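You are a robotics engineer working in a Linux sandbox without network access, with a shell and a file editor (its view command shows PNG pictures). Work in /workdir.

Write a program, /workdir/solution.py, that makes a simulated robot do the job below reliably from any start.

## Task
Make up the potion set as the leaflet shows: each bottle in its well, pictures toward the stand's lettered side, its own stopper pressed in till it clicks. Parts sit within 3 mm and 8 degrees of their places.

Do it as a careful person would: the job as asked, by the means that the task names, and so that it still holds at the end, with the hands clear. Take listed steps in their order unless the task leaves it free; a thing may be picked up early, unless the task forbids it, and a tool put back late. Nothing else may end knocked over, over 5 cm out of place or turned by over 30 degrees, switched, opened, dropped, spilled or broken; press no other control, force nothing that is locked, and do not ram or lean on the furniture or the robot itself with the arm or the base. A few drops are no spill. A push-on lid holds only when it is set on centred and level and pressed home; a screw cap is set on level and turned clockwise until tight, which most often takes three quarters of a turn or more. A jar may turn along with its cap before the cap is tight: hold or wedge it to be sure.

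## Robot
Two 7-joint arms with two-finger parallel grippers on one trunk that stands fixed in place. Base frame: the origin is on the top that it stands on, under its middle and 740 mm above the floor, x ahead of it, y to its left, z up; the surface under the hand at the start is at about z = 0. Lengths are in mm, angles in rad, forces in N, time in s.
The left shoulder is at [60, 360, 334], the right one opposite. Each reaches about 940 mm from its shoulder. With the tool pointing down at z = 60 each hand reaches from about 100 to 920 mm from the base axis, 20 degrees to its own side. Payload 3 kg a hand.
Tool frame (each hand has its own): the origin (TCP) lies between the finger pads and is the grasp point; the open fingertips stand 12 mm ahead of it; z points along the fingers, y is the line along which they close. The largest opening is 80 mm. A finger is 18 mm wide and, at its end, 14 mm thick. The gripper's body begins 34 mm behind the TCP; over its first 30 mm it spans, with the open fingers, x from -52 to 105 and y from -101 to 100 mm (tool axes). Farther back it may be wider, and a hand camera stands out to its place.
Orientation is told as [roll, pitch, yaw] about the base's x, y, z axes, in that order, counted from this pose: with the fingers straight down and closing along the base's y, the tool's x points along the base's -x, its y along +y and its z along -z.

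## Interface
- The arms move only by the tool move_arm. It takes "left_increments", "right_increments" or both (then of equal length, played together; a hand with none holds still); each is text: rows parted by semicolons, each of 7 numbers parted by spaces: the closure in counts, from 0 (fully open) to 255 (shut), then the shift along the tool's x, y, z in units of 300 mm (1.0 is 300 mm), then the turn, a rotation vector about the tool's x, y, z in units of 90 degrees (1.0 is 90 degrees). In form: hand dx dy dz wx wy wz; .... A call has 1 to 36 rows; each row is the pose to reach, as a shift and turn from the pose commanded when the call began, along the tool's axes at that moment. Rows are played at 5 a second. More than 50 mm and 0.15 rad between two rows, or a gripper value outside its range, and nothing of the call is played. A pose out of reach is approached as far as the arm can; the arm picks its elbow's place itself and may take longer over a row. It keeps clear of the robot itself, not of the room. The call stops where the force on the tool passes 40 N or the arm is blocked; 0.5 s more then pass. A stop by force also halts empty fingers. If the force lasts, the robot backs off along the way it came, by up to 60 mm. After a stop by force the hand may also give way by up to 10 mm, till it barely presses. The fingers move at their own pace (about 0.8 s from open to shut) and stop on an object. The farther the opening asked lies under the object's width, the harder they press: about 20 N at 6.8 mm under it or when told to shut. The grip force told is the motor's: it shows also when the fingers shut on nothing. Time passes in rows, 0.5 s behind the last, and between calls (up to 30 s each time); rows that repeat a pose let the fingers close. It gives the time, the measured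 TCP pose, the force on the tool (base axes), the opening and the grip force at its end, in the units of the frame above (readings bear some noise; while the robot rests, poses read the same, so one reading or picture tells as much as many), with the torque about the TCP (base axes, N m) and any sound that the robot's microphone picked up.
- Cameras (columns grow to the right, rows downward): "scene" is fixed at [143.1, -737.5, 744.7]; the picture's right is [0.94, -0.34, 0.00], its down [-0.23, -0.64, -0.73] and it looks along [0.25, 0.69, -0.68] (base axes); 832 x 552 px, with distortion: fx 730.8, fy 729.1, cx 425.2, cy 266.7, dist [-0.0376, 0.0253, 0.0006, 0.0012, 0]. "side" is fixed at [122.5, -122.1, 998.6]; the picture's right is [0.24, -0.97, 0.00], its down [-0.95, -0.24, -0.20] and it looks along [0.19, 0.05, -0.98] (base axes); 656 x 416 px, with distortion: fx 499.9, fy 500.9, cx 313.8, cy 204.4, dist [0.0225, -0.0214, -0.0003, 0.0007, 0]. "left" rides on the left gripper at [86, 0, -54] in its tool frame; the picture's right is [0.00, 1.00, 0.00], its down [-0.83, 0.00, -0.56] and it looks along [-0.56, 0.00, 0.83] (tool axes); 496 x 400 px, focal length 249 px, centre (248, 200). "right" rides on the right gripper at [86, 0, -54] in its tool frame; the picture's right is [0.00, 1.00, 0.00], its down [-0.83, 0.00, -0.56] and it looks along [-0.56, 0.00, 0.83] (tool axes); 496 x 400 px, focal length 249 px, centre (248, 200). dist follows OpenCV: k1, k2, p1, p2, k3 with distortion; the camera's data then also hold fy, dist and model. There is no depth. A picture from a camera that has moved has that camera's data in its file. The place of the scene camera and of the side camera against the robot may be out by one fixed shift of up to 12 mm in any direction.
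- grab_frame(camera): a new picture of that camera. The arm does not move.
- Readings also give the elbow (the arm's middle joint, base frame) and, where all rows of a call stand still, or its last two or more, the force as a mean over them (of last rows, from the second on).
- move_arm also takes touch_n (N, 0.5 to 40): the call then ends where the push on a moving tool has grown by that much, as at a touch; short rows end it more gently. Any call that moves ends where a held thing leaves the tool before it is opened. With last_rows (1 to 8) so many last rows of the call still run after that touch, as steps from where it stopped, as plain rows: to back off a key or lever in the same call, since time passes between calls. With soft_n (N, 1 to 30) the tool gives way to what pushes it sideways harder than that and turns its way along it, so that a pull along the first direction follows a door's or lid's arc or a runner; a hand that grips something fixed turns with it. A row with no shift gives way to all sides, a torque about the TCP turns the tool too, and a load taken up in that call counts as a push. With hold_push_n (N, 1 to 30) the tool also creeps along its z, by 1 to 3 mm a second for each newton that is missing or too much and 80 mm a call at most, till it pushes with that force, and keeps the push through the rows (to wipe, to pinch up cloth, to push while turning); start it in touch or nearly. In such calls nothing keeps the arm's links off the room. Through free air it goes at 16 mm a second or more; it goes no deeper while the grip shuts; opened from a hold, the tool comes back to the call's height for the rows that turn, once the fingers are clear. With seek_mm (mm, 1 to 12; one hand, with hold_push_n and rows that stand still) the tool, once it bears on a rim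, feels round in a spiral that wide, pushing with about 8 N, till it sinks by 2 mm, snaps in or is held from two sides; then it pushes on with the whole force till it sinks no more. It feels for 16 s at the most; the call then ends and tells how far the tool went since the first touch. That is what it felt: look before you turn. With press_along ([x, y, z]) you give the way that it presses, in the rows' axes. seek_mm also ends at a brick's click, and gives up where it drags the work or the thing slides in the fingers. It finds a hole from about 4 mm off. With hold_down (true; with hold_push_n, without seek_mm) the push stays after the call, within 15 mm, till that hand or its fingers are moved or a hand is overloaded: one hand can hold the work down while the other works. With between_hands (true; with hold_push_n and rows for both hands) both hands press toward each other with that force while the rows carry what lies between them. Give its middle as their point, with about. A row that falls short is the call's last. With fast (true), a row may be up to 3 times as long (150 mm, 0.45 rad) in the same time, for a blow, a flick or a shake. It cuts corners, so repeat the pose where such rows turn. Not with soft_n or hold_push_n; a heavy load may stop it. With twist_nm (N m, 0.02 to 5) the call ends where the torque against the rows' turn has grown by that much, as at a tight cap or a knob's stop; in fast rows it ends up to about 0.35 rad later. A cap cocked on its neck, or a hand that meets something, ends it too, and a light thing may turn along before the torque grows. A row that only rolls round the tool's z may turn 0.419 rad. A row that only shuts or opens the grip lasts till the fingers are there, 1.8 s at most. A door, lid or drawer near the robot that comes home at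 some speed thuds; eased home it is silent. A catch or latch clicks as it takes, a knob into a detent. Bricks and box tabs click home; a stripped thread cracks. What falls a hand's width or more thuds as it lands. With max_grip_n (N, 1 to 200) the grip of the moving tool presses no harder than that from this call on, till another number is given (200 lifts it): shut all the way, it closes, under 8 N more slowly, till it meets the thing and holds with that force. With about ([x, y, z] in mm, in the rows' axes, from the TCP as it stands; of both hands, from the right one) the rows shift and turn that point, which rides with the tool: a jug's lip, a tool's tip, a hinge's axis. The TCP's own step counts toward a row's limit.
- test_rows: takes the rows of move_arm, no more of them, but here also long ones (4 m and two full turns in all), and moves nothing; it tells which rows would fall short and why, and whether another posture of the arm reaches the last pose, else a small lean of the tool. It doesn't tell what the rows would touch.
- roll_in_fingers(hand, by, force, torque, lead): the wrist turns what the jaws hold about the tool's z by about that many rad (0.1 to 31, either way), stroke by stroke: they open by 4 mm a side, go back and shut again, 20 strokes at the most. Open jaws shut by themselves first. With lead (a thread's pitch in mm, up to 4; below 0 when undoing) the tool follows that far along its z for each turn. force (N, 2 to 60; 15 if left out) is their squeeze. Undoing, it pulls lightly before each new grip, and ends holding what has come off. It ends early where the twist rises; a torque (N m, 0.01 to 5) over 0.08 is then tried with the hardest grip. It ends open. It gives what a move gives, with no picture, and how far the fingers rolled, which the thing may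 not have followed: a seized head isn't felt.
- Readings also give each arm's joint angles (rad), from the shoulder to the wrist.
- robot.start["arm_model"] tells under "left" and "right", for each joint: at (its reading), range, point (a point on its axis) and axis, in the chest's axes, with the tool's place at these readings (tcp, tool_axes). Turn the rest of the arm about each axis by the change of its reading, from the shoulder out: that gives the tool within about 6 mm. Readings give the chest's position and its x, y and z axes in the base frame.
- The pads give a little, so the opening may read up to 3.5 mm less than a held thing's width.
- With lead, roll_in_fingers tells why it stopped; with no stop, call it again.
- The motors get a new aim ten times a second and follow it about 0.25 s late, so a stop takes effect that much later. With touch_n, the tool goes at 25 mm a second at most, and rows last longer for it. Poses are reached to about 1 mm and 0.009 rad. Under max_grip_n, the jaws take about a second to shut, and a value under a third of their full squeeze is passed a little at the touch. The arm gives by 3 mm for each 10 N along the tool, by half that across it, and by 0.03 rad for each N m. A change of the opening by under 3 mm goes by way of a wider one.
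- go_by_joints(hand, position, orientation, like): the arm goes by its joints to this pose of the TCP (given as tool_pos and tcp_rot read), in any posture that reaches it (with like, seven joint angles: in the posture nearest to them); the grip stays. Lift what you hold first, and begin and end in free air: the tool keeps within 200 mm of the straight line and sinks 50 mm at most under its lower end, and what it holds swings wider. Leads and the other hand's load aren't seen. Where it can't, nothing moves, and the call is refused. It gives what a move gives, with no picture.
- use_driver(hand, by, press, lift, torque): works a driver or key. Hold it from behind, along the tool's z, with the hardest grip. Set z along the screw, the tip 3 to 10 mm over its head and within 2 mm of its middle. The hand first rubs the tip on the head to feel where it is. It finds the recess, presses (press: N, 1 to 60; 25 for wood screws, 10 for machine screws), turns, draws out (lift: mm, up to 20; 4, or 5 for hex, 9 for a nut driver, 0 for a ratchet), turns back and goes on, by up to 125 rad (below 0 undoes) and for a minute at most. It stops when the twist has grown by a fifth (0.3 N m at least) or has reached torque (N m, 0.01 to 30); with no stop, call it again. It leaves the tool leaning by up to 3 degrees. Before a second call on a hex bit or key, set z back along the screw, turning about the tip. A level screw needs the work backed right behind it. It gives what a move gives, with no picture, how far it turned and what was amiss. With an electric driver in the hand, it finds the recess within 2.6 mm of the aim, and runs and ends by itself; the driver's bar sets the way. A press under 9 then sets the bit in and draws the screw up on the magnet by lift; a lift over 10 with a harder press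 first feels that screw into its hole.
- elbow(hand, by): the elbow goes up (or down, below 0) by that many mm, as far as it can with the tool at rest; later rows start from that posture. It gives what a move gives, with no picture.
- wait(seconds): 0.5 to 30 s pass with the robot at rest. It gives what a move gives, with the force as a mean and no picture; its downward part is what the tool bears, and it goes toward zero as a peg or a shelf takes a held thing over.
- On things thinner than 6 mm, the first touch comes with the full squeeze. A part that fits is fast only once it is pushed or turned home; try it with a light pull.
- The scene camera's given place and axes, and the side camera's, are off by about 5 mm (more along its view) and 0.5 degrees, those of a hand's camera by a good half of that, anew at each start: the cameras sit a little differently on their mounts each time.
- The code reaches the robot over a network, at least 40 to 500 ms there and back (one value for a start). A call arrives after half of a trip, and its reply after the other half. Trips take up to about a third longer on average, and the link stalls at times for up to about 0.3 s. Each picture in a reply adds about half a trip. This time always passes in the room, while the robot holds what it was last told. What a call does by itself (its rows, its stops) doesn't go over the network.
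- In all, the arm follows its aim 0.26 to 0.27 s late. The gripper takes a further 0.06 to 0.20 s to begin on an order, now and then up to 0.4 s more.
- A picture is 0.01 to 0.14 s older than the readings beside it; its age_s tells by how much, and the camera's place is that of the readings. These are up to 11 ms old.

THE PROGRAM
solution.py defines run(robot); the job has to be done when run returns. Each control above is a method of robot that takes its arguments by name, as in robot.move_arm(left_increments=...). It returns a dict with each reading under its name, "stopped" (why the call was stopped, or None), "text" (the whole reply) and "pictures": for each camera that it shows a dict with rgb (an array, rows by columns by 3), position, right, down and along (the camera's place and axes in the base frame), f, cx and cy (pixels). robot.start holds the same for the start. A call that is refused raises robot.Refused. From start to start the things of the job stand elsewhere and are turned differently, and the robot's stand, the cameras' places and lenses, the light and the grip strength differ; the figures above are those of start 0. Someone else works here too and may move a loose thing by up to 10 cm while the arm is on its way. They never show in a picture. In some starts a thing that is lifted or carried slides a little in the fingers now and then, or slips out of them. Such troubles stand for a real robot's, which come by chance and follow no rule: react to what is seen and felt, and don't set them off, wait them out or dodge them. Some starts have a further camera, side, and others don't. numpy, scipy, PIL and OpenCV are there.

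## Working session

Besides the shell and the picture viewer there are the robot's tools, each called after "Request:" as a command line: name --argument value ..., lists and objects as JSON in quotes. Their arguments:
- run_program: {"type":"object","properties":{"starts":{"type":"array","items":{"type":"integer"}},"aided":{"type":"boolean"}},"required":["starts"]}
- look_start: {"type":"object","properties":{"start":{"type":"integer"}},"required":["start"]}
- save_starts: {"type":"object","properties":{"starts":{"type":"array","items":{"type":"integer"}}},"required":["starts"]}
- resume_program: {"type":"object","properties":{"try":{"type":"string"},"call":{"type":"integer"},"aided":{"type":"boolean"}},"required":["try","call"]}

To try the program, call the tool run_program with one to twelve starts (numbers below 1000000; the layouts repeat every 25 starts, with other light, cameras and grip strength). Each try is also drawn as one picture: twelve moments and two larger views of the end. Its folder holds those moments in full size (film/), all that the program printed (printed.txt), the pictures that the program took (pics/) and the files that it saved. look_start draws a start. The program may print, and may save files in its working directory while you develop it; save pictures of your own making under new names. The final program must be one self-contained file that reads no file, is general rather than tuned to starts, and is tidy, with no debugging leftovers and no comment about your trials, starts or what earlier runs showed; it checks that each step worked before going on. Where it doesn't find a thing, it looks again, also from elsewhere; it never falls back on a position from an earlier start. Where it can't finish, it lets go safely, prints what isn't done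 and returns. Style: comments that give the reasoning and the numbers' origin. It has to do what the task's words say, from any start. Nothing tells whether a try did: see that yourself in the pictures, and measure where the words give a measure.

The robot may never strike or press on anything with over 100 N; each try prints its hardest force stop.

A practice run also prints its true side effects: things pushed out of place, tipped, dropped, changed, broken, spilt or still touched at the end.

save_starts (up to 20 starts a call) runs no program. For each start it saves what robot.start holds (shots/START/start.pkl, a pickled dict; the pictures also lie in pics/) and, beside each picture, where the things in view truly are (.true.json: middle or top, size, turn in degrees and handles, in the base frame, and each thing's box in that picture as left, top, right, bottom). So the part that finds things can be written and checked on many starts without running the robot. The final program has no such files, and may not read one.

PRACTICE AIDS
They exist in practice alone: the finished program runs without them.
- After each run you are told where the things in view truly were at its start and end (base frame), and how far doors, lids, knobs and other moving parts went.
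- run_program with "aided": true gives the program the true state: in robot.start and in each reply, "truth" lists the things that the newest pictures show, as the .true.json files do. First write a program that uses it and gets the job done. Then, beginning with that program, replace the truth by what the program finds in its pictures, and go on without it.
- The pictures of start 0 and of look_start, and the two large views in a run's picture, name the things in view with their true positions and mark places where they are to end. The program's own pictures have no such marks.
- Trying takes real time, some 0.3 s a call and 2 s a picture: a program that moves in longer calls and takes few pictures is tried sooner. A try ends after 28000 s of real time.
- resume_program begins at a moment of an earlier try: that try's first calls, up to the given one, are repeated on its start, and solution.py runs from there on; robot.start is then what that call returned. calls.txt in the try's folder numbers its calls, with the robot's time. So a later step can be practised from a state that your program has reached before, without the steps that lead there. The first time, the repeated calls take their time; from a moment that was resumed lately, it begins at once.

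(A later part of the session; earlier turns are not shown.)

```bash
cd /workdir && ls && md5sum solution.py final_v4.py && diff -r src src_bak44 | head -400
```

```text
build.sh
dev.py
e1.py
ed.py
exp1.py
exp2.py
exp3.py
fall.sh
final_v1.py
final_v2.py
final_v3.py
final_v4.py
geo.py
inhand.sh
lab.py
mc.py
mont.py
moved.py
p.py
pics
plotall.py
prof.py
pv.py
replay.py
res7013.py
res9017.py
resume.txt
runs
shots
solution.py
src
src_bak17
src_bak21
src_bak24
src_bak25
src_bak26
src_bak32
src_bak38
src_bak42
src_bak44
st.py
start0
t1.py
t10.py
t100.py
t101.py
t102.py
t103.py
t104.py
t105.py
t106.py
t107.py
t108.py
t109.py
t11.py
t110.py
t111.py
t112.py
t113.py
t114.py
t12.py
t13.py
t14.py
t15.py
t16.py
t17.py
t18.py
t19.py
t2.py
t20.py
t21.py
t22.py
t23.py
t24.py
t25.py
t26.py
t27.py
t28.py
t29.py
t3.py
t30.py
t31.py
t32.py
t33.py
t34.py
t35.py
t36.py
t4.py
t40.py
t41.py
t42.py
t43.py
t44.py
t45.py
t46.py
t47.py
t48.py
t49.py
t5.py
t50.py
t51.py
t52.py
t53.py
t54.py
t55.py
t56.py
t57.py
t58.py
t59.py
t6.py
t60.py
t61.py
t62.py
t63.py
t64.py
t65.py
t66.py
t67.py
t68.py
t69.py
t7.py
t70.py
t71.py
t72.py
t73.py
t74.py
t75.py
t76.py
t77.py
t78.py
t79.py
t8.py
t80.py
t81.py
t82.py
t83.py
t84.py
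t85.py
t86.py
t87.py
t88.py
t89.py
t9.py
t90.py
t91.py
t92.py
t93.py
t94.py
t95.py
t96.py
t97.py
t98.py
t99.py
t_col.py
t_stand.py
tests.pkl
tr.sh
v
v_log.py
wrap.py
xlib.py
xlib2.py
948cb9fc639e73b59dd279a9fae9a888  solution.py
fa7b9b7def26c2eb88278936230b1f1e  final_v4.py
diff -r src/f_plan.py src_bak44/f_plan.py
6d5
< WIDEST = 80 - 2 * FINGER_GAP
57d55
<     Along the stand's side the pads may also be 6 mm off its axis, which is still well within their 18 mm.
60,62c58,59
<     yaws = heading(pose[:, 2]) + np.arange(24) * TURN / 24
<     for height, yaw, pitch, aside in lattice(heights, yaws, rad(np.arange(-30, 71, 10)), (-6, 0, 6)):
<         point = apply(pose, [0, 0, height]) + apply(spin('z', yaw), [aside, 0, 0])
---
>     for height, yaw, pitch in lattice(heights, np.arange(24) * TURN / 24, rad(np.arange(-30, 51, 10))):
>         point = apply(pose, [0, 0, height])
69c66
<         if np.ptp(y) < WIDEST + 1 and clears_hand(kind, tool):
---
>         if np.ptp(y) < 64 and clears_hand(kind, tool):
71,72c68,69
<             cost = 10 + 5 * skew + (pitch / 0.5) ** 2 + 4 * (height != kind.mark) + abs(aside)
<             grasps.append(Grasp(tool, min(WIDEST, 8 * np.ceil(np.ptp(y) / 8)), cost))
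---
>             cost = 10 + 5 * skew + (pitch / 0.5) ** 2 + 4 * (height != kind.mark)
>             grasps.append(Grasp(tool, 8 * np.ceil(np.ptp(y) / 8), cost))
76,98c73
< def pushers(kind, pose, forward):
<     """Tool poses, at any turn and slant, in which an edge of the shut fingertips is just behind a lying part.
< 
<     The edge stays 6 mm above the part's axis, to leave the hand all the room there is.  At that
<     height it passes over a stopper's plug, and gets behind its collar.
<     """
<     body = (kind if kind.is_bottle else SUNK[kind]).corners
<     end = apply(pose, [0, 0, body[:, 2].min() if forward else kind.height]) + 6 * UP
<     way, slants, tools = pose[:3, 2] * (1 if forward else -1), rad(np.arange(-30, 31, 10)), []
<     for angles in lattice(heading(way) + np.arange(24) * TURN / 24, slants, slants):
<         tool = tool_pose(end, *angles)
<         x, y, _ = way @ tool[:3, :3]
<         to_edge = 1 / max(abs(x) / 9, abs(y) / 14)
<         tools.append(tool @ shift(-to_edge * x, -to_edge * y, -12))
<     # A slanting finger overhangs the part, so each pose backs off until it comes down 3 mm clear of it.
<     tools = np.array(tools)
<     for _ in range(8):
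<         close = hand_clearance(tools, 0, balls(apply(pose, body), 0)) < 3
<         tools[close] = shift(*-1.5 * way) @ tools[close]
<     return tools[~close]
< 
< 
< def discomfort(arm, poses, opening, obstacles, least=2.0, slant=0.2):
---
> def discomfort(arm, poses, opening, obstacles, least=2.0):
101c76
<     index = np.flatnonzero((poses[:, 2, 2] < -0.25) & (np.abs(poses[:, 2, 1]) < slant))  # fingers down and level
---
>     index = np.flatnonzero((poses[:, 2, 2] < -0.25) & (np.abs(poses[:, 2, 1]) < 0.2))  # fingers down and level
diff -r src/g_zchoose.py src_bak44/g_zchoose.py
138,168d137
< 
<     def shoves(self, trap):
<         """Ways to push a lying part into the open, away from the place where it got stuck, the best first.
< 
<         It goes along its own axis, since crosswise it would roll off.  Each
<         way is its cost, the arm, and the tool's poses at the start and the end.
<         """
<         skin, shoves = apply(self.pose, self.kind.skin), []
<         for (arm, obstacles), forward in product(self.obstacles.items(), (True, False)):
<             def effort(poses, arm=arm, obstacles=obstacles):
<                 return discomfort(arm, poses, 0, obstacles, slant=0.55)
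< 
<             def gaps(move, obstacles=obstacles):
<                 return cKDTree(apply(move, skin)).query(obstacles[:, :3])[0] - obstacles[:, 3]
< 
<             behind, before = pushers(self.kind, self.pose, forward), gaps(frame())
<             reaching = effort(behind) + 30 * (1 + behind[:, 2, 2])
<             reaching[np.isfinite(reaching)] += effort(raised(behind[np.isfinite(reaching)], HOVER))
<             for turn in rad([-10, 0, 10]):
<                 starts, costs = behind, reaching + 8 * (turn != 0)  # pushed askew, it soon slips past the edge
<                 for distance in np.arange(10, 91, 10) * (1 if forward else -1):
<                     move = shift(*distance * spin('z', heading(self.pose[:, 2]) + turn)[:3, 0])
<                     starts, costs = starts[np.isfinite(costs)], costs[np.isfinite(costs)]
<                     # The part may glide along what it lies against, but is not pushed into it.
<                     if not len(starts) or gaps(move).min() < min(before.min(), 3) - 3:
<                         break
<                     costs = costs + 0.05 * effort(move @ starts)
<                     crowding = np.log(np.exp(-gaps(move) / 25).sum() / np.exp(-before / 25).sum())
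<                     best, away = starts[costs.argmin()], length((move @ self.pose - trap)[:2, 3])
<                     shoves.append((costs.min() + 15 * crowding - 0.4 * away, arm, best, move @ best))
<         return sorted((shove for shove in shoves if np.isfinite(shove[0])), key=score_of)
diff -r src/h_job.py src_bak44/h_job.py
43d42
<         self.traps = {}          # where parts lay that had to be pushed out
236,255d234
<     def planner(self, kind):
<         return Planner(kind, self.table, {arm: self.obstacles(arm, self.table.things(kind)) for arm in self.arms})
< 
<     def push_out(self, kind):
<         """Push a lying part with the shut fingertips, out of a place where they can't get round it."""
<         self.find(kind)
<         trap = self.traps.setdefault(kind, self.table.at[kind])
<         for _, arm, start, end in self.planner(kind).shoves(trap)[:30:2]:
<             self.use(arm)
<             arm.order = 0.0
<             if self.travel(raised(start, 30), [start, end, raised(end, 30)]):
<                 if self.come_down(lambda _, start=start: start, (22, 14)):
<                     raise Astray(f'the fingers met something on the way to the {kind.name}')
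<                 arm.slide(raised(start, -2), 1.5, touch_n=TOUCH)
<                 arm.slide(end @ inverse(start) @ arm.pose, 4, touch_n=2 * TOUCH)
<                 self.check(arm.rise(30, 3))
<                 self.failures.clear()
<                 self.find(kind)
<                 return
< 
258c237
<         planner = self.planner(kind)
---
>         planner = Planner(kind, self.table, {arm: self.obstacles(arm, self.table.things(kind)) for arm in self.arms})
524,525d502
<             elif stuck and tilt_of(table.at[kind]) > 1:
<                 self.push_out(kind)
```

```bash
cd /workdir && cp final_v4.py solution.py && cp -r src src_push && ls runs | tail -22 && cat tr.sh && ls runs/044_start9010 && grep -n -i "block" runs/044_start9010/calls.txt | cut -c1-400; cat runs/044_start9010/printed.txt | head -30
```

```text
042_start8018
042_start8021
042_start8024
043_start8010
043_start8503
044_start9000
044_start9001
044_start9003
044_start9005
044_start9006
044_start9009
044_start9010
044_start9011
044_start9014
044_start9017
044_start9019
044_start9022
046_start9017
047_start9017
048_start9017
049_start9017
050_start9017
#!/bin/bash
# tr.sh RUN FROM TO [grep pattern]: compact trace
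f=$(ls -d /workdir/runs/$1*)/trace.txt
awk -v a=${2:-0} -v b=${3:-99999} '{n=substr($1,2)+0; if ($1 ~ /^\[[0-9]+\]$/) c=n; if (c>=a && c<=b) print}' $f | grep -v '] look \|] slide ' | sed -e 's/the force on the tool changed by as much as was asked.*got/TOUCH/; s/ elb [0-9]* j3 [-0-9.]*//; s/  */ /g; s/{.touch_n.: 4.0}/T/' | grep -E "${4:-.}" | cut -c1-${W:-200}
calls.txt
film
film.png
pics
printed.txt
solution.py
Setback: the round bottle slipped from the fingers.
Setback: the left arm stopped: stopped in row 29 (left hand): the arm was blocked (arm near the robot's body); the commanded pose is now the measured one.
The potion set is made up.
```

```bash
cd /workdir && wc -l src_bak44/* && cat src_bak44/h_job.py
```

```text
   194 src_bak44/a_shapes.py
   264 src_bak44/b_view.py
   354 src_bak44/c_parts.py
    91 src_bak44/d_room.py
   267 src_bak44/e_arm.py
   179 src_bak44/f_plan.py
   178 src_bak44/g_table.py
   137 src_bak44/g_zchoose.py
   543 src_bak44/h_job.py
  2207 total


# ------------------------------------------------------------------- the job

# Camera places (x, y, z) and pitches that together show all the table within reach, each bit at least twice.
SURVEY = {'left': [(300, 270, 380, 0), (300, 70, 380, 0), (260, 30, 340, 0.6), (170, 120, 330, 0.7),
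                   (260, 230, 340, 0.6)],
          'right': [(300, -330, 380, 0), (300, -130, 380, 0), (260, -100, 340, 0.6), (170, -140, 330, 0.7),
                    (260, -300, 340, 0.6)]}
TOUCH = 4.0  # well above the force reading's noise of 0.6 N
ATTEMPTS = (16, 6)  # for each part; a bottle that falls in a tight place takes five, and may fall again
ARM_STIFFNESS = 2.6  # N for each mm that the tool is pushed up
FINGERTIPS = [(-9, 0, 12), (9, 0, 12)]  # their two edges, in the tool frame


class Astray(Setback):
    """Only the part at hand has moved, so a look round its last place will do."""


class Stuck(Setback):
    """The hand can't get at the part as things stand."""


def apart_from(views, point):
    """A cost for each direction from the point that favours sides it has not been seen from, and steep views."""
    taken = [unit(view.pose[:3, 3] - point) for view in views]
    return lambda ways: sum(12 * np.exp(-(length(ways - way) / 0.6) ** 2) for way in taken) + 5 * (1 - ways[:, 2])


class Job:
    def __init__(self, robot):
        self.arms = [Arm(robot, 'left'), Arm(robot, 'right')]
        self.arm = self.arms[1]  # the one at work; the other is parked
        self.table = Table()
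        self.lost = True         # whether the table needs a survey
        self.stuck = False       # whether the last step found no way to its part
        self.attempts = {}       # how many steps each part has left
        self.load = None         # the part in the hand
        self.held = None         # its pose in the tool frame
        self.origin = None       # where it was taken from
        self.failures = []       # arms and tool poses that did not work for the part at hand
        self.put_aside = set()   # the parts that were moved to make room
        self.free = set()        # those that the set will not shut in, as of the last survey

    # ---- getting about

    def other(self, arm):
        return self.arms[arm is self.arms[0]]

    def obstacles(self, arm, things=None):
        things = self.table.things() if things is None else things
        return np.vstack([POST, arm.base(), self.other(arm).parked_body(), things])

    def check(self, stop):
        """A move must have run to its end, with the part still in the hand."""
        kind = self.load
        if kind and self.arm.opening < 10:
            self.load = None
            raise Setback(f'the {kind.name} slipped from the fingers')
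        if stop:
            raise Setback(f'the {self.arm.side} arm stopped: {stop}')

    def travel(self, goal, then=()):
        """Go to the goal by a clear way, if the arm can also reach the poses after it.  Gives whether it went."""
        arm = self.arm
        load = None if self.load is None else apply(self.held, self.load.skin)
        beyond = 0  # ways that got there, but not on from there
        for way in routes(arm, arm.pose, goal, max(arm.opening, arm.order), self.obstacles(arm), load):
            rows = thinned(way, 36 - len(then))
            reached = arm.reached(rows + list(then))
            if reached < len(rows) + len(then):
                beyond += reached >= len(rows) - 2
                if beyond > 1:
                    break
                continue
            # The robot places the elbow row by row, so the very rows are checked too, one call's worth at a time.
            for first in range(0, len(way), 36):
                batch = way[first:first + 36]
                if arm.reached(batch) < len(batch):
                    break
                self.check(arm.play(batch))
            else:
                return arm.is_at(way[-1])
            if first:  # the other ways begin where the arm no longer is
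                break
        return False

    def untwist(self):
        """Going by the joints swings the hand about, so it begins at the hub or above the leaflets."""
        arm = self.arm
        if self.travel(arm.hub) or self.travel(raised(arm.pose, max(0, 320 - arm.pose[2, 3]))):
            arm.swing(arm.hub)

    def park(self):
        arm = self.arm
        if not arm.is_at(arm.park):
            self.untwist()
            if arm.is_at(arm.hub):
                arm.swing(arm.park)
        if not (arm.is_at(arm.park) or self.travel(arm.park)):
            raise Setback(f'the {arm.side} arm has no way out')

    def use(self, arm):
        """Make this arm the one at work, in a posture that leaves its joints room.  The hands are empty."""
        if arm is not self.arm:
            self.park()
            self.arm = arm
            arm.swing(arm.hub)
        elif arm.twisted:
            self.untwist()

    def look_at(self, point, wish, arms=None, distances=(190, 250)):
        """Take a picture of a point; wish gives a cost for each direction from the point to the camera."""
        poses = viewpoints(point, distances)
        eyes = (poses @ HAND_CAMERA)[:, :3, 3] - point
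        options = []
        for arm in arms or self.arms:
            turning = np.abs([arm.fold(pose)[3] for pose in poses] - arm.fold(arm.pose)[3])
            costs = (wish(unit(eyes)) + length(eyes) / 100 + 0.7 * turning + 6 * (arm is not self.arm)
                     + 25 * hidden(poses, point) + discomfort(arm, poses, 80, self.obstacles(arm), 12))
            options += [(costs[i], arm, poses[i]) for i in np.argsort(costs)[:24:4] if np.isfinite(costs[i])]
        for _, arm, pose in sorted(options, key=lambda option: option[0]):
            self.use(arm)
            if self.travel(pose):
                return arm.look()
        raise Setback('there is no place to look from')

    # ---- finding things

    def survey(self):
        """Look over the whole table with both hands, and find everything on it."""
        table, views = self.table, []
        for arm in sorted(self.arms, key=lambda arm: arm is not self.arm):
            self.use(arm)
            arm.order, own = 80.0, []
            for *eye, pitch in SURVEY[arm.side]:
                if self.travel(tool_pose(eye, 0, pitch) @ shift(*-HAND_CAMERA[:3, 3])):
                    own.append(arm.look())
            if not arm.camera.calibrated:
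                balance(arm.camera, own)
            views += own
        table.leaflets = table.leaflets or find_leaflets(views)
        if not table.take_stand(views):
            raise Setback('the stand is not to be seen')
        for arm in sorted(self.arms, key=lambda arm: arm is not self.arm):
            if not arm.camera.calibrated:
                views += self.calibrate(arm, [view for view in views if view.camera is arm.camera])
        table.take_parts(views)
        self.free.clear()
        table.clutter = find_clutter(views, table.bodies() + [apply(table.stand, STAND_CORNERS)], table.leaflets)

    def calibrate(self, arm, views):
        """Find how the arm's camera sits on its mount, from three more pictures of the stand from different sides."""
        centre, more = apply(self.table.stand, [0, 0, STAND_TOP]), []
        for _ in range(3):
            more.append(self.look_at(centre, apart_from(more, centre), [arm], (230,)))
        arm.camera.calibrated = True
        stand, agree, visible = fit_stand(views + more, self.table.stand, (7, 4, 2, 1.5), (), arm.camera)
        if agree < 0.4 * visible:
            arm.camera.mount, arm.camera.calibrated = frame(), False
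            raise Setback('the stand is not where it was')
        self.table.move_stand(stand)
        return more

    def find(self, kind):
        """Make sure of a loose part with close pictures from several sides, and follow it if it has moved."""
        table, views = self.table, []
        near = point = middle_of(kind, table.at[kind])
        for _ in range(6):
            # A part that was pushed may be 100 mm away, so the first pictures are from farther off.
            views.append(self.look_at(point, apart_from(views, point), distances=(240 if len(views) < 2 else 180,)))
            if len(views) > 1:
                table.search(kind, views[-4:], table.at.get(kind), near)
                point = middle_of(kind, table.at[kind]) if kind in table.at else near
                if kind in table.sure and (len(views) > 3 or tilt_of(table.at[kind]) < 0.1):
                    return
        table.at.pop(kind, None)
        table.mistaken[kind].append(near)
        raise Setback(f'the {kind.name} is not to be seen')

    def follow(self, kind, view):
        if not self.table.follow(kind, view):
            raise Astray(f'the {kind.name} is not where it was')

    def find_label(self, kind, looks, expected=False):
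        """Look at a bottle from new sides until it is clear where its picture is, and turn its frame to suit.

        With expected, it is looked for first where the frame has it now.  Gives whether it was found.
        """
        table = self.table
        for look in range(looks + 1):
            turn, turns, odds = table.label(kind)
            if turn is not None:
                table.at[kind] = table.at[kind] @ spin('z', turn)
            if turn is not None or look == looks:
                return turn is not None
            odds = odds * (1 + 20 * expected * (np.abs(wrap(turns)) < 0.3))
            sides = np.array([-(table.at[kind] @ spin('z', turn))[:3, 1] for turn in turns])
            middle = middle_of(kind, table.at[kind])
            apart = apart_from([view for view in table.shown[kind] if view.depth(middle) < 280], middle)

            def wish(ways, sides=sides, odds=odds, apart=apart):
                return -25 * ramp(ways @ sides.T, 0.25, 0.75) @ odds / odds.sum() + 0.3 * apart(ways)

            self.follow(kind, self.look_at(middle, wish))

    # ---- making room, and getting at a part

    def tightness(self, kind, table):
        """How hard it is to get the hand round a part at all, on this table."""
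        grasps = grasps_of(kind)
        poses = table.at[kind] @ np.array([grasp.tool for grasp in grasps])
        opening = min(grasp.width for grasp in grasps if grasp.cost < 4) + 2 * FINGER_GAP
        return min(discomfort(arm, poses, opening, self.obstacles(arm, table.things(kind))).min() for arm in self.arms)

    def in_the_way(self, kind, stuck):
        """A part that has to be put aside first, or None.

        That is one which the growing set would shut in or, if this part is stuck, its nearest loose neighbour.
        """
        table = self.table
        others = [other for other in table.loose() if other is not kind and other not in self.put_aside]

        def distance(other, pose):
            return length((table.at[other] - pose)[:2, 3])

        for other in others:
            if other not in self.free and min(distance(other, table.home(bottle)) for bottle in BOTTLES) < 150:
                if self.tightness(other, table.ahead(other)) > max(2.5, self.tightness(other, table) + 1):
                    return other
                self.free.add(other)
        near = [other for other in others if stuck and distance(other, table.at[kind]) < 130]
        return min(near, key=lambda other: distance(other, table.at[kind]), default=None)

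    def approach(self, kind, ready):
        """Bring the open hand over the part, for the best move that can be carried through."""
        planner = Planner(kind, self.table, {arm: self.obstacles(arm, self.table.things(kind)) for arm in self.arms})
        for move in planner.choices(ready, self.arm, self.failures):
            arm, take, give = move.arm, planner.pose @ move.grasp.tool, move.goal @ move.grasp.tool
            carry = planner.carry(move)
            if carry:
                self.use(arm)
                arm.order = move.opening
                if self.travel(raised(take, HOVER), [take, *thinned(carry, 12), give, raised(give, HOVER + 20)]):
                    return move
            self.failures += [(arm, take), (arm, give)]
        raise Stuck(f'there is no way to take the {kind.name}')

    # ---- taking

    def come_down(self, aim, heights):
        """Come down in stages, with a picture and a correction before each; aim gives the tool's goal from a picture.

        Friction puts the arm up to 1.5 mm aside as it starts to sink, so only a
        correction made on the way down holds.  Gives whether the tool touched anything.
        """
        for height in heights:
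            view = self.arm.look()
            stop = self.arm.slide(raised(aim(view), height), 4, view.tool, touch_n=TOUCH)
            self.check(None)
            if stop:
                return True
        return False

    def take(self, kind, move):
        arm, table, grasp = self.arm, self.table, move.grasp

        def aim(view):
            self.follow(kind, view)
            return table.at[kind] @ grasp.tool

        self.failures.append((arm, table.at[kind] @ grasp.tool))  # until it has worked
        if self.come_down(aim, (HOVER - 8, 15, 0)):
            raise Astray(f'the fingers met something on the way to the {kind.name}')
        view = arm.look()
        off = (inverse(aim(view)) @ view.tool)[:3, 3]
        if length(off) > 7:  # a joint at its end makes the arm fall short without a stop
            raise Astray(f'the fingers did not get round the {kind.name}')
        arm.set_opening(0)
        # The pads give by about 1 mm.  A fallen part may also turn between them, which is no matter on a free spot.
        lenient = not move.final and tilt_of(table.at[kind]) > 0.5
        if arm.opening < 12 if lenient else abs(arm.opening - grasp.width + 1) > 3:
            arm.set_opening(move.opening)
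            raise Astray(f'the fingers did not close on the {kind.name} as they should')
        # The pads centre the part and square it up; along them it stays where it was seen.
        self.load, self.held = kind, shift(-off[0], 0, -off[2]) @ inverse(grasp.tool)
        self.origin = replace(move, goal=table.at.pop(kind), final=False)
        table.sure.discard(kind)
        self.check(arm.rise(LIFT + (WELL_DEPTH if self.origin.goal[2, 3] > 2 else 0), 7))
        if self.in_hand(arm.look()) > LIFT / 2:
            raise Astray(f'the {kind.name} slid in the fingers')

    def held_likeness(self, view, held):
        pose = view.tool @ held
        return likeness([view], [view.free(in_front(view, self.table.bodies(), pose[:3, 3]))], self.load, pose)

    def fit_held(self, view, drop=0, swing=0.0):
        """Fit the held part, starting so much lower.  Gives the fit's merit, its support and the part's pose."""
        kind, hiders, up = self.load, self.table.bodies(), view.tool[2, :3]
        ahead = unit(np.cross([0, 1, 0], up))
        slack, reaches = ((2, 0.5, 4, swing, swing, swing), (9, 6, 3, 1.5, 1)) if swing else (
            (0.6, 0.3, 4, 0.02, 0.035, 0.04), (6, 3, 1.5, 1))
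        held, support = fit_part([view], kind, shift(*-drop * up) @ self.held, slack,
                                 frame(np.c_[ahead, np.cross(up, ahead), up]), reaches, hiders, held=True)
        # Seen from above, an outline that is too low still finds edges, but leaves some of the colour outside.
        return support + self.held_likeness(view, held) - 0.08 * (drop > 0), support, held

    def in_hand(self, view):
        """Measure the held part again.  Gives how far it has moved in the fingers.

        A part slides down under its weight, a little or all the way to its top, and seldom swings.  One picture
        tells distance poorly, so the measure is taken only if the foot has moved across the line of sight, or turned.
        """
        before = self.held[:3, 3]
        _, support, held = max((self.fit_held(view, drop) for drop in (0, 7, 14, 21, 28)), key=score_of)
        across = length(np.cross(held[:3, 3] - before, unit(before - HAND_CAMERA[:3, 3])))
        moved = across > 1.3 or abs(turn_between(self.held, held)[2]) > rad(2.5)
        # Gloss on its sides makes a part look narrower, as if it hung lower; but then the colours fit no better.
        if moved and support > 0.35 and self.held_likeness(view, held) > self.held_likeness(view, self.held) + 0.035:
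            self.held = held
        return length(self.held[:3, 3] - before)

    def has_swung(self, view):
        """Whether the held part is clearly askew, as a round head can get.  It would jam in its neck or well."""
        merit, _, held = self.fit_held(view, swing=0.3)
        # With more freedom a fit always gets a little better, so it has to be better by a good third.
        return merit > 1.3 * self.fit_held(view)[0] + 0.1 and held[:3, 2] @ self.held[:3, 2] < np.cos(rad(8))

    # ---- placing

    def measure_home(self, kind, view):
        """Measure the stand again, or the bottle that a stopper is for."""
        table = self.table
        carried = bodies_of(kind, view.tool @ self.held)
        if kind.is_bottle:
            if table.follow_stand([view], carried) is False:
                raise Setback('the stand is not where it was')
        else:
            under = PARTNER[kind]
            # A bottle has 0.8 mm of play in its well, and each press shifts the light stand a little.
            pose, support = fit_part([view], SUNK[under], table.at[under], (1, 1, 1e-3, 1e-6, 1e-6, 1e-6), None,
                                     (4, 2, 1, 1), table.bodies(under) + carried)
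            if support < 0.33:
                raise Setback(f'the {under.name} is not where it was')
            table.at[under] = pose
        return table.home(kind)

    def press(self):
        """Press a stopper that is in its neck until it clicks.  From 20 N on it would slide between the pads."""
        arm = self.arm
        for _ in range(8):
            if arm.clicked or arm.push > 15:
                break
            arm.rise(-2, 1)
        if arm.push > 3:
            arm.rise(arm.push / ARM_STIFFNESS, 2)
        return arm.clicked

    def press_home(self, opening):
        """Press; fingertips that may have come down on the bottle's lip take hold again 4 mm higher."""
        arm = self.arm
        if not self.press() and apply(inverse(self.held), FINGERTIPS)[:, 2].min() < PLUG_LENGTH + 3:
            part = arm.pose @ self.held
            arm.set_opening(opening)
            arm.rise(4, 2)
            arm.set_opening(0)
            self.held = inverse(arm.pose) @ part
            self.check(None)
            self.press()
        return arm.clicked

    def insert(self, kind, move):
        """Lower the held part into its well or neck.  Gives its pose there."""
        arm, table = self.arm, self.table
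        turn, goal = inverse(table.home(kind)) @ move.goal, move.goal
        depth = depth_of(kind)

        def aim(view):
            nonlocal goal
            self.in_hand(view)
            if self.has_swung(view):
                raise Astray(f'the {kind.name} has swung in the fingers')
            goal = self.measure_home(kind, view) @ turn
            return goal @ inverse(self.held)

        def short():
            return (arm.pose @ self.held)[2, 3] - goal[2, 3]

        def sink():
            """Gives whether the part went home."""
            arm.rise(-short() - 5, 1.5, touch_n=TOUCH)
            self.check(None)
            if short() < -3.5 and not arm.clicked:
                raise Setback(f'the {kind.name} met nothing where it should sit')
            inside = short() < 0.55 * depth
            return inside if kind.is_bottle else arm.clicked or (inside and self.press_home(move.opening))

        arm.clicked = False
        for _ in range(3):
            self.come_down(aim, depth + np.array([9, 5, 2.5]))
            if sink():
                return goal
            # It bears on the rim, so the robot feels round for the hole.
            arm.play([arm.pose] * 2, hold_push_n=10, seek_mm=3, press_along=(-arm.pose[2, :3]).tolist())
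            if sink():
                return goal
            self.check(arm.rise(depth + 12 - short(), 5))
        self.failures.append((arm, goal @ move.grasp.tool))
        raise Setback(f'the {kind.name} does not go in')

    def lower(self, by):
        """Go down until the held part touches.  The fingertips stay off the table, where they would jam on opening."""
        self.arm.rise(-min(by, apply(self.arm.pose, FINGERTIPS)[:, 2].min() - 2.5), 1.5, touch_n=TOUCH)

    def set_down(self, move):
        """Lower the held part onto the table."""
        def aim(view):
            self.in_hand(view)
            return move.goal @ inverse(self.held)

        self.come_down(aim, [6])
        self.lower((self.arm.pose @ self.held)[2, 3] - move.goal[2, 3] + 5)
        self.check(None)
        return move.goal

    def place(self, kind, move):
        arm, table = self.arm, self.table
        if not self.travel(raised(move.goal @ inverse(self.held), move.entry(kind))):
            raise Setback(f'there is no way to carry the {kind.name}')
        table.at[kind] = self.insert(kind, move) if move.final else self.set_down(move)
        table.shown[kind] = []
        if move.final:
            table.seated.add(kind)
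        arm.set_opening(move.opening)
        self.load = None
        self.check(arm.rise(HOVER, 10))
        if move.final and kind.is_bottle:
            self.inspect(kind)

    def inspect(self, kind):
        """Check that a bottle is down in its well with its picture to the front; if not, it counts as loose again."""
        table, view = self.table, self.arm.look()
        table.follow_stand([view])
        if not table.sits(kind, view):
            table.seated.discard(kind)
            raise Setback(f'the {kind.name} is not down in its well, or the stand has moved')
        table.follow(kind, view)
        # The stand's front may face an arm's base; the picture's place is then known from before the move only.
        with suppress(Astray):
            self.find_label(kind, 1, expected=True)
        # 8 degrees are allowed, and the picture's direction is measured to about 2.
        # Only the round bottle can be a little off: the other wells hold theirs straight.
        askew = length(turn_between(table.at[kind], table.stand)) > rad(25 if kind.flats else 5.5)
        if askew or table.bare_front(kind):
            table.seated.discard(kind)

    # ---- the whole job

    def bring(self, kind, aside=False):
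        """One move of a part: to its place if it is ready for that, else to a free spot."""
        table = self.table
        if kind not in table.sure:
            self.find(kind)
        # Where a fallen bottle's picture is shows best once it stands in the open.
        ready = not aside and (not kind.is_bottle or (tilt_of(table.at[kind]) < 0.1 and self.find_label(kind, 5)))
        move = self.approach(kind, ready)
        self.take(kind, move)
        self.place(kind, move)
        # A move that leaves the part much where it was is not worth repeating, and what failed there will fail again.
        if move.final or length((move.goal - self.origin.goal)[:3, 3]) > 40:
            self.failures.clear()
        if kind not in table.seated:
            self.find(kind)

    def back_off(self):
        """After a setback: put back what the hand holds, and rise clear of everything."""
        with suppress(Setback):
            if self.load:
                self.place(self.load, self.origin)
        arm = self.arm
        with suppress(Setback):
            if self.load:
                self.lower(np.inf)
                arm.set_opening(self.origin.opening)
                self.load = None
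            arm.rise(max(0, 130 - arm.pose[2, 3]), 15)

    def attempt(self, kind):
        """One step toward a part's place: a survey, a move of what is in its way, or a move of its own."""
        table, other = self.table, None
        stuck, self.stuck = self.stuck, False
        try:
            if self.lost or kind not in table.at:
                self.survey()
            self.lost = False
            if kind is not self.next_part():  # the survey has shown that an earlier step is undone
                return
            if kind not in table.at:
                raise Setback(f'the {kind.name} is not to be seen')
            other = self.in_the_way(kind, stuck)
            if other:
                self.put_aside.add(other)
            self.bring(other or kind, aside=bool(other))
        except (Setback, ValueError) as setback:  # the latter comes of a fit to pictures that show nothing
            print(f'Setback: {setback}.')
            table.sure.discard(other or kind)
            self.lost, self.stuck = not isinstance(setback, Astray), isinstance(setback, Stuck)
            self.back_off()

    def next_part(self):
        """The first part in the leaflet's order that is not in place, and has not been given up."""
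        seated = self.table.seated
        return next((kind for kind in KINDS if kind not in seated and self.attempts[kind] > 0
                     and (kind.is_bottle or PARTNER[kind] in seated)), None)

    def work(self):
        """Seat all parts.  One that was given up gets a second turn at the end, when the table is emptier."""
        for attempts in ATTEMPTS:
            self.attempts = dict.fromkeys(KINDS, attempts)
            while kind := self.next_part():
                self.attempt(kind)
                self.attempts[kind] -= 2 if self.stuck else 1

    def begin(self):
        """Both hands start over the table: they rise above everything on it, and one makes room for the other."""
        with suppress(Setback):
            for arm in self.arms:
                arm.rise(max(0, 370 - arm.pose[2, 3]), 35)
            self.travel(self.arm.park)
            self.use(self.other(self.arm))

    def finish(self):
        with suppress(Setback):
            self.park()
        undone = [kind.name for kind in KINDS if kind not in self.table.seated]
        print('Not in place: ' + ', '.join(undone) + '.' if undone else 'The potion set is made up.')


def run(robot):
    job = Job(robot)
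    job.begin()
    job.work()
    job.finish()
```

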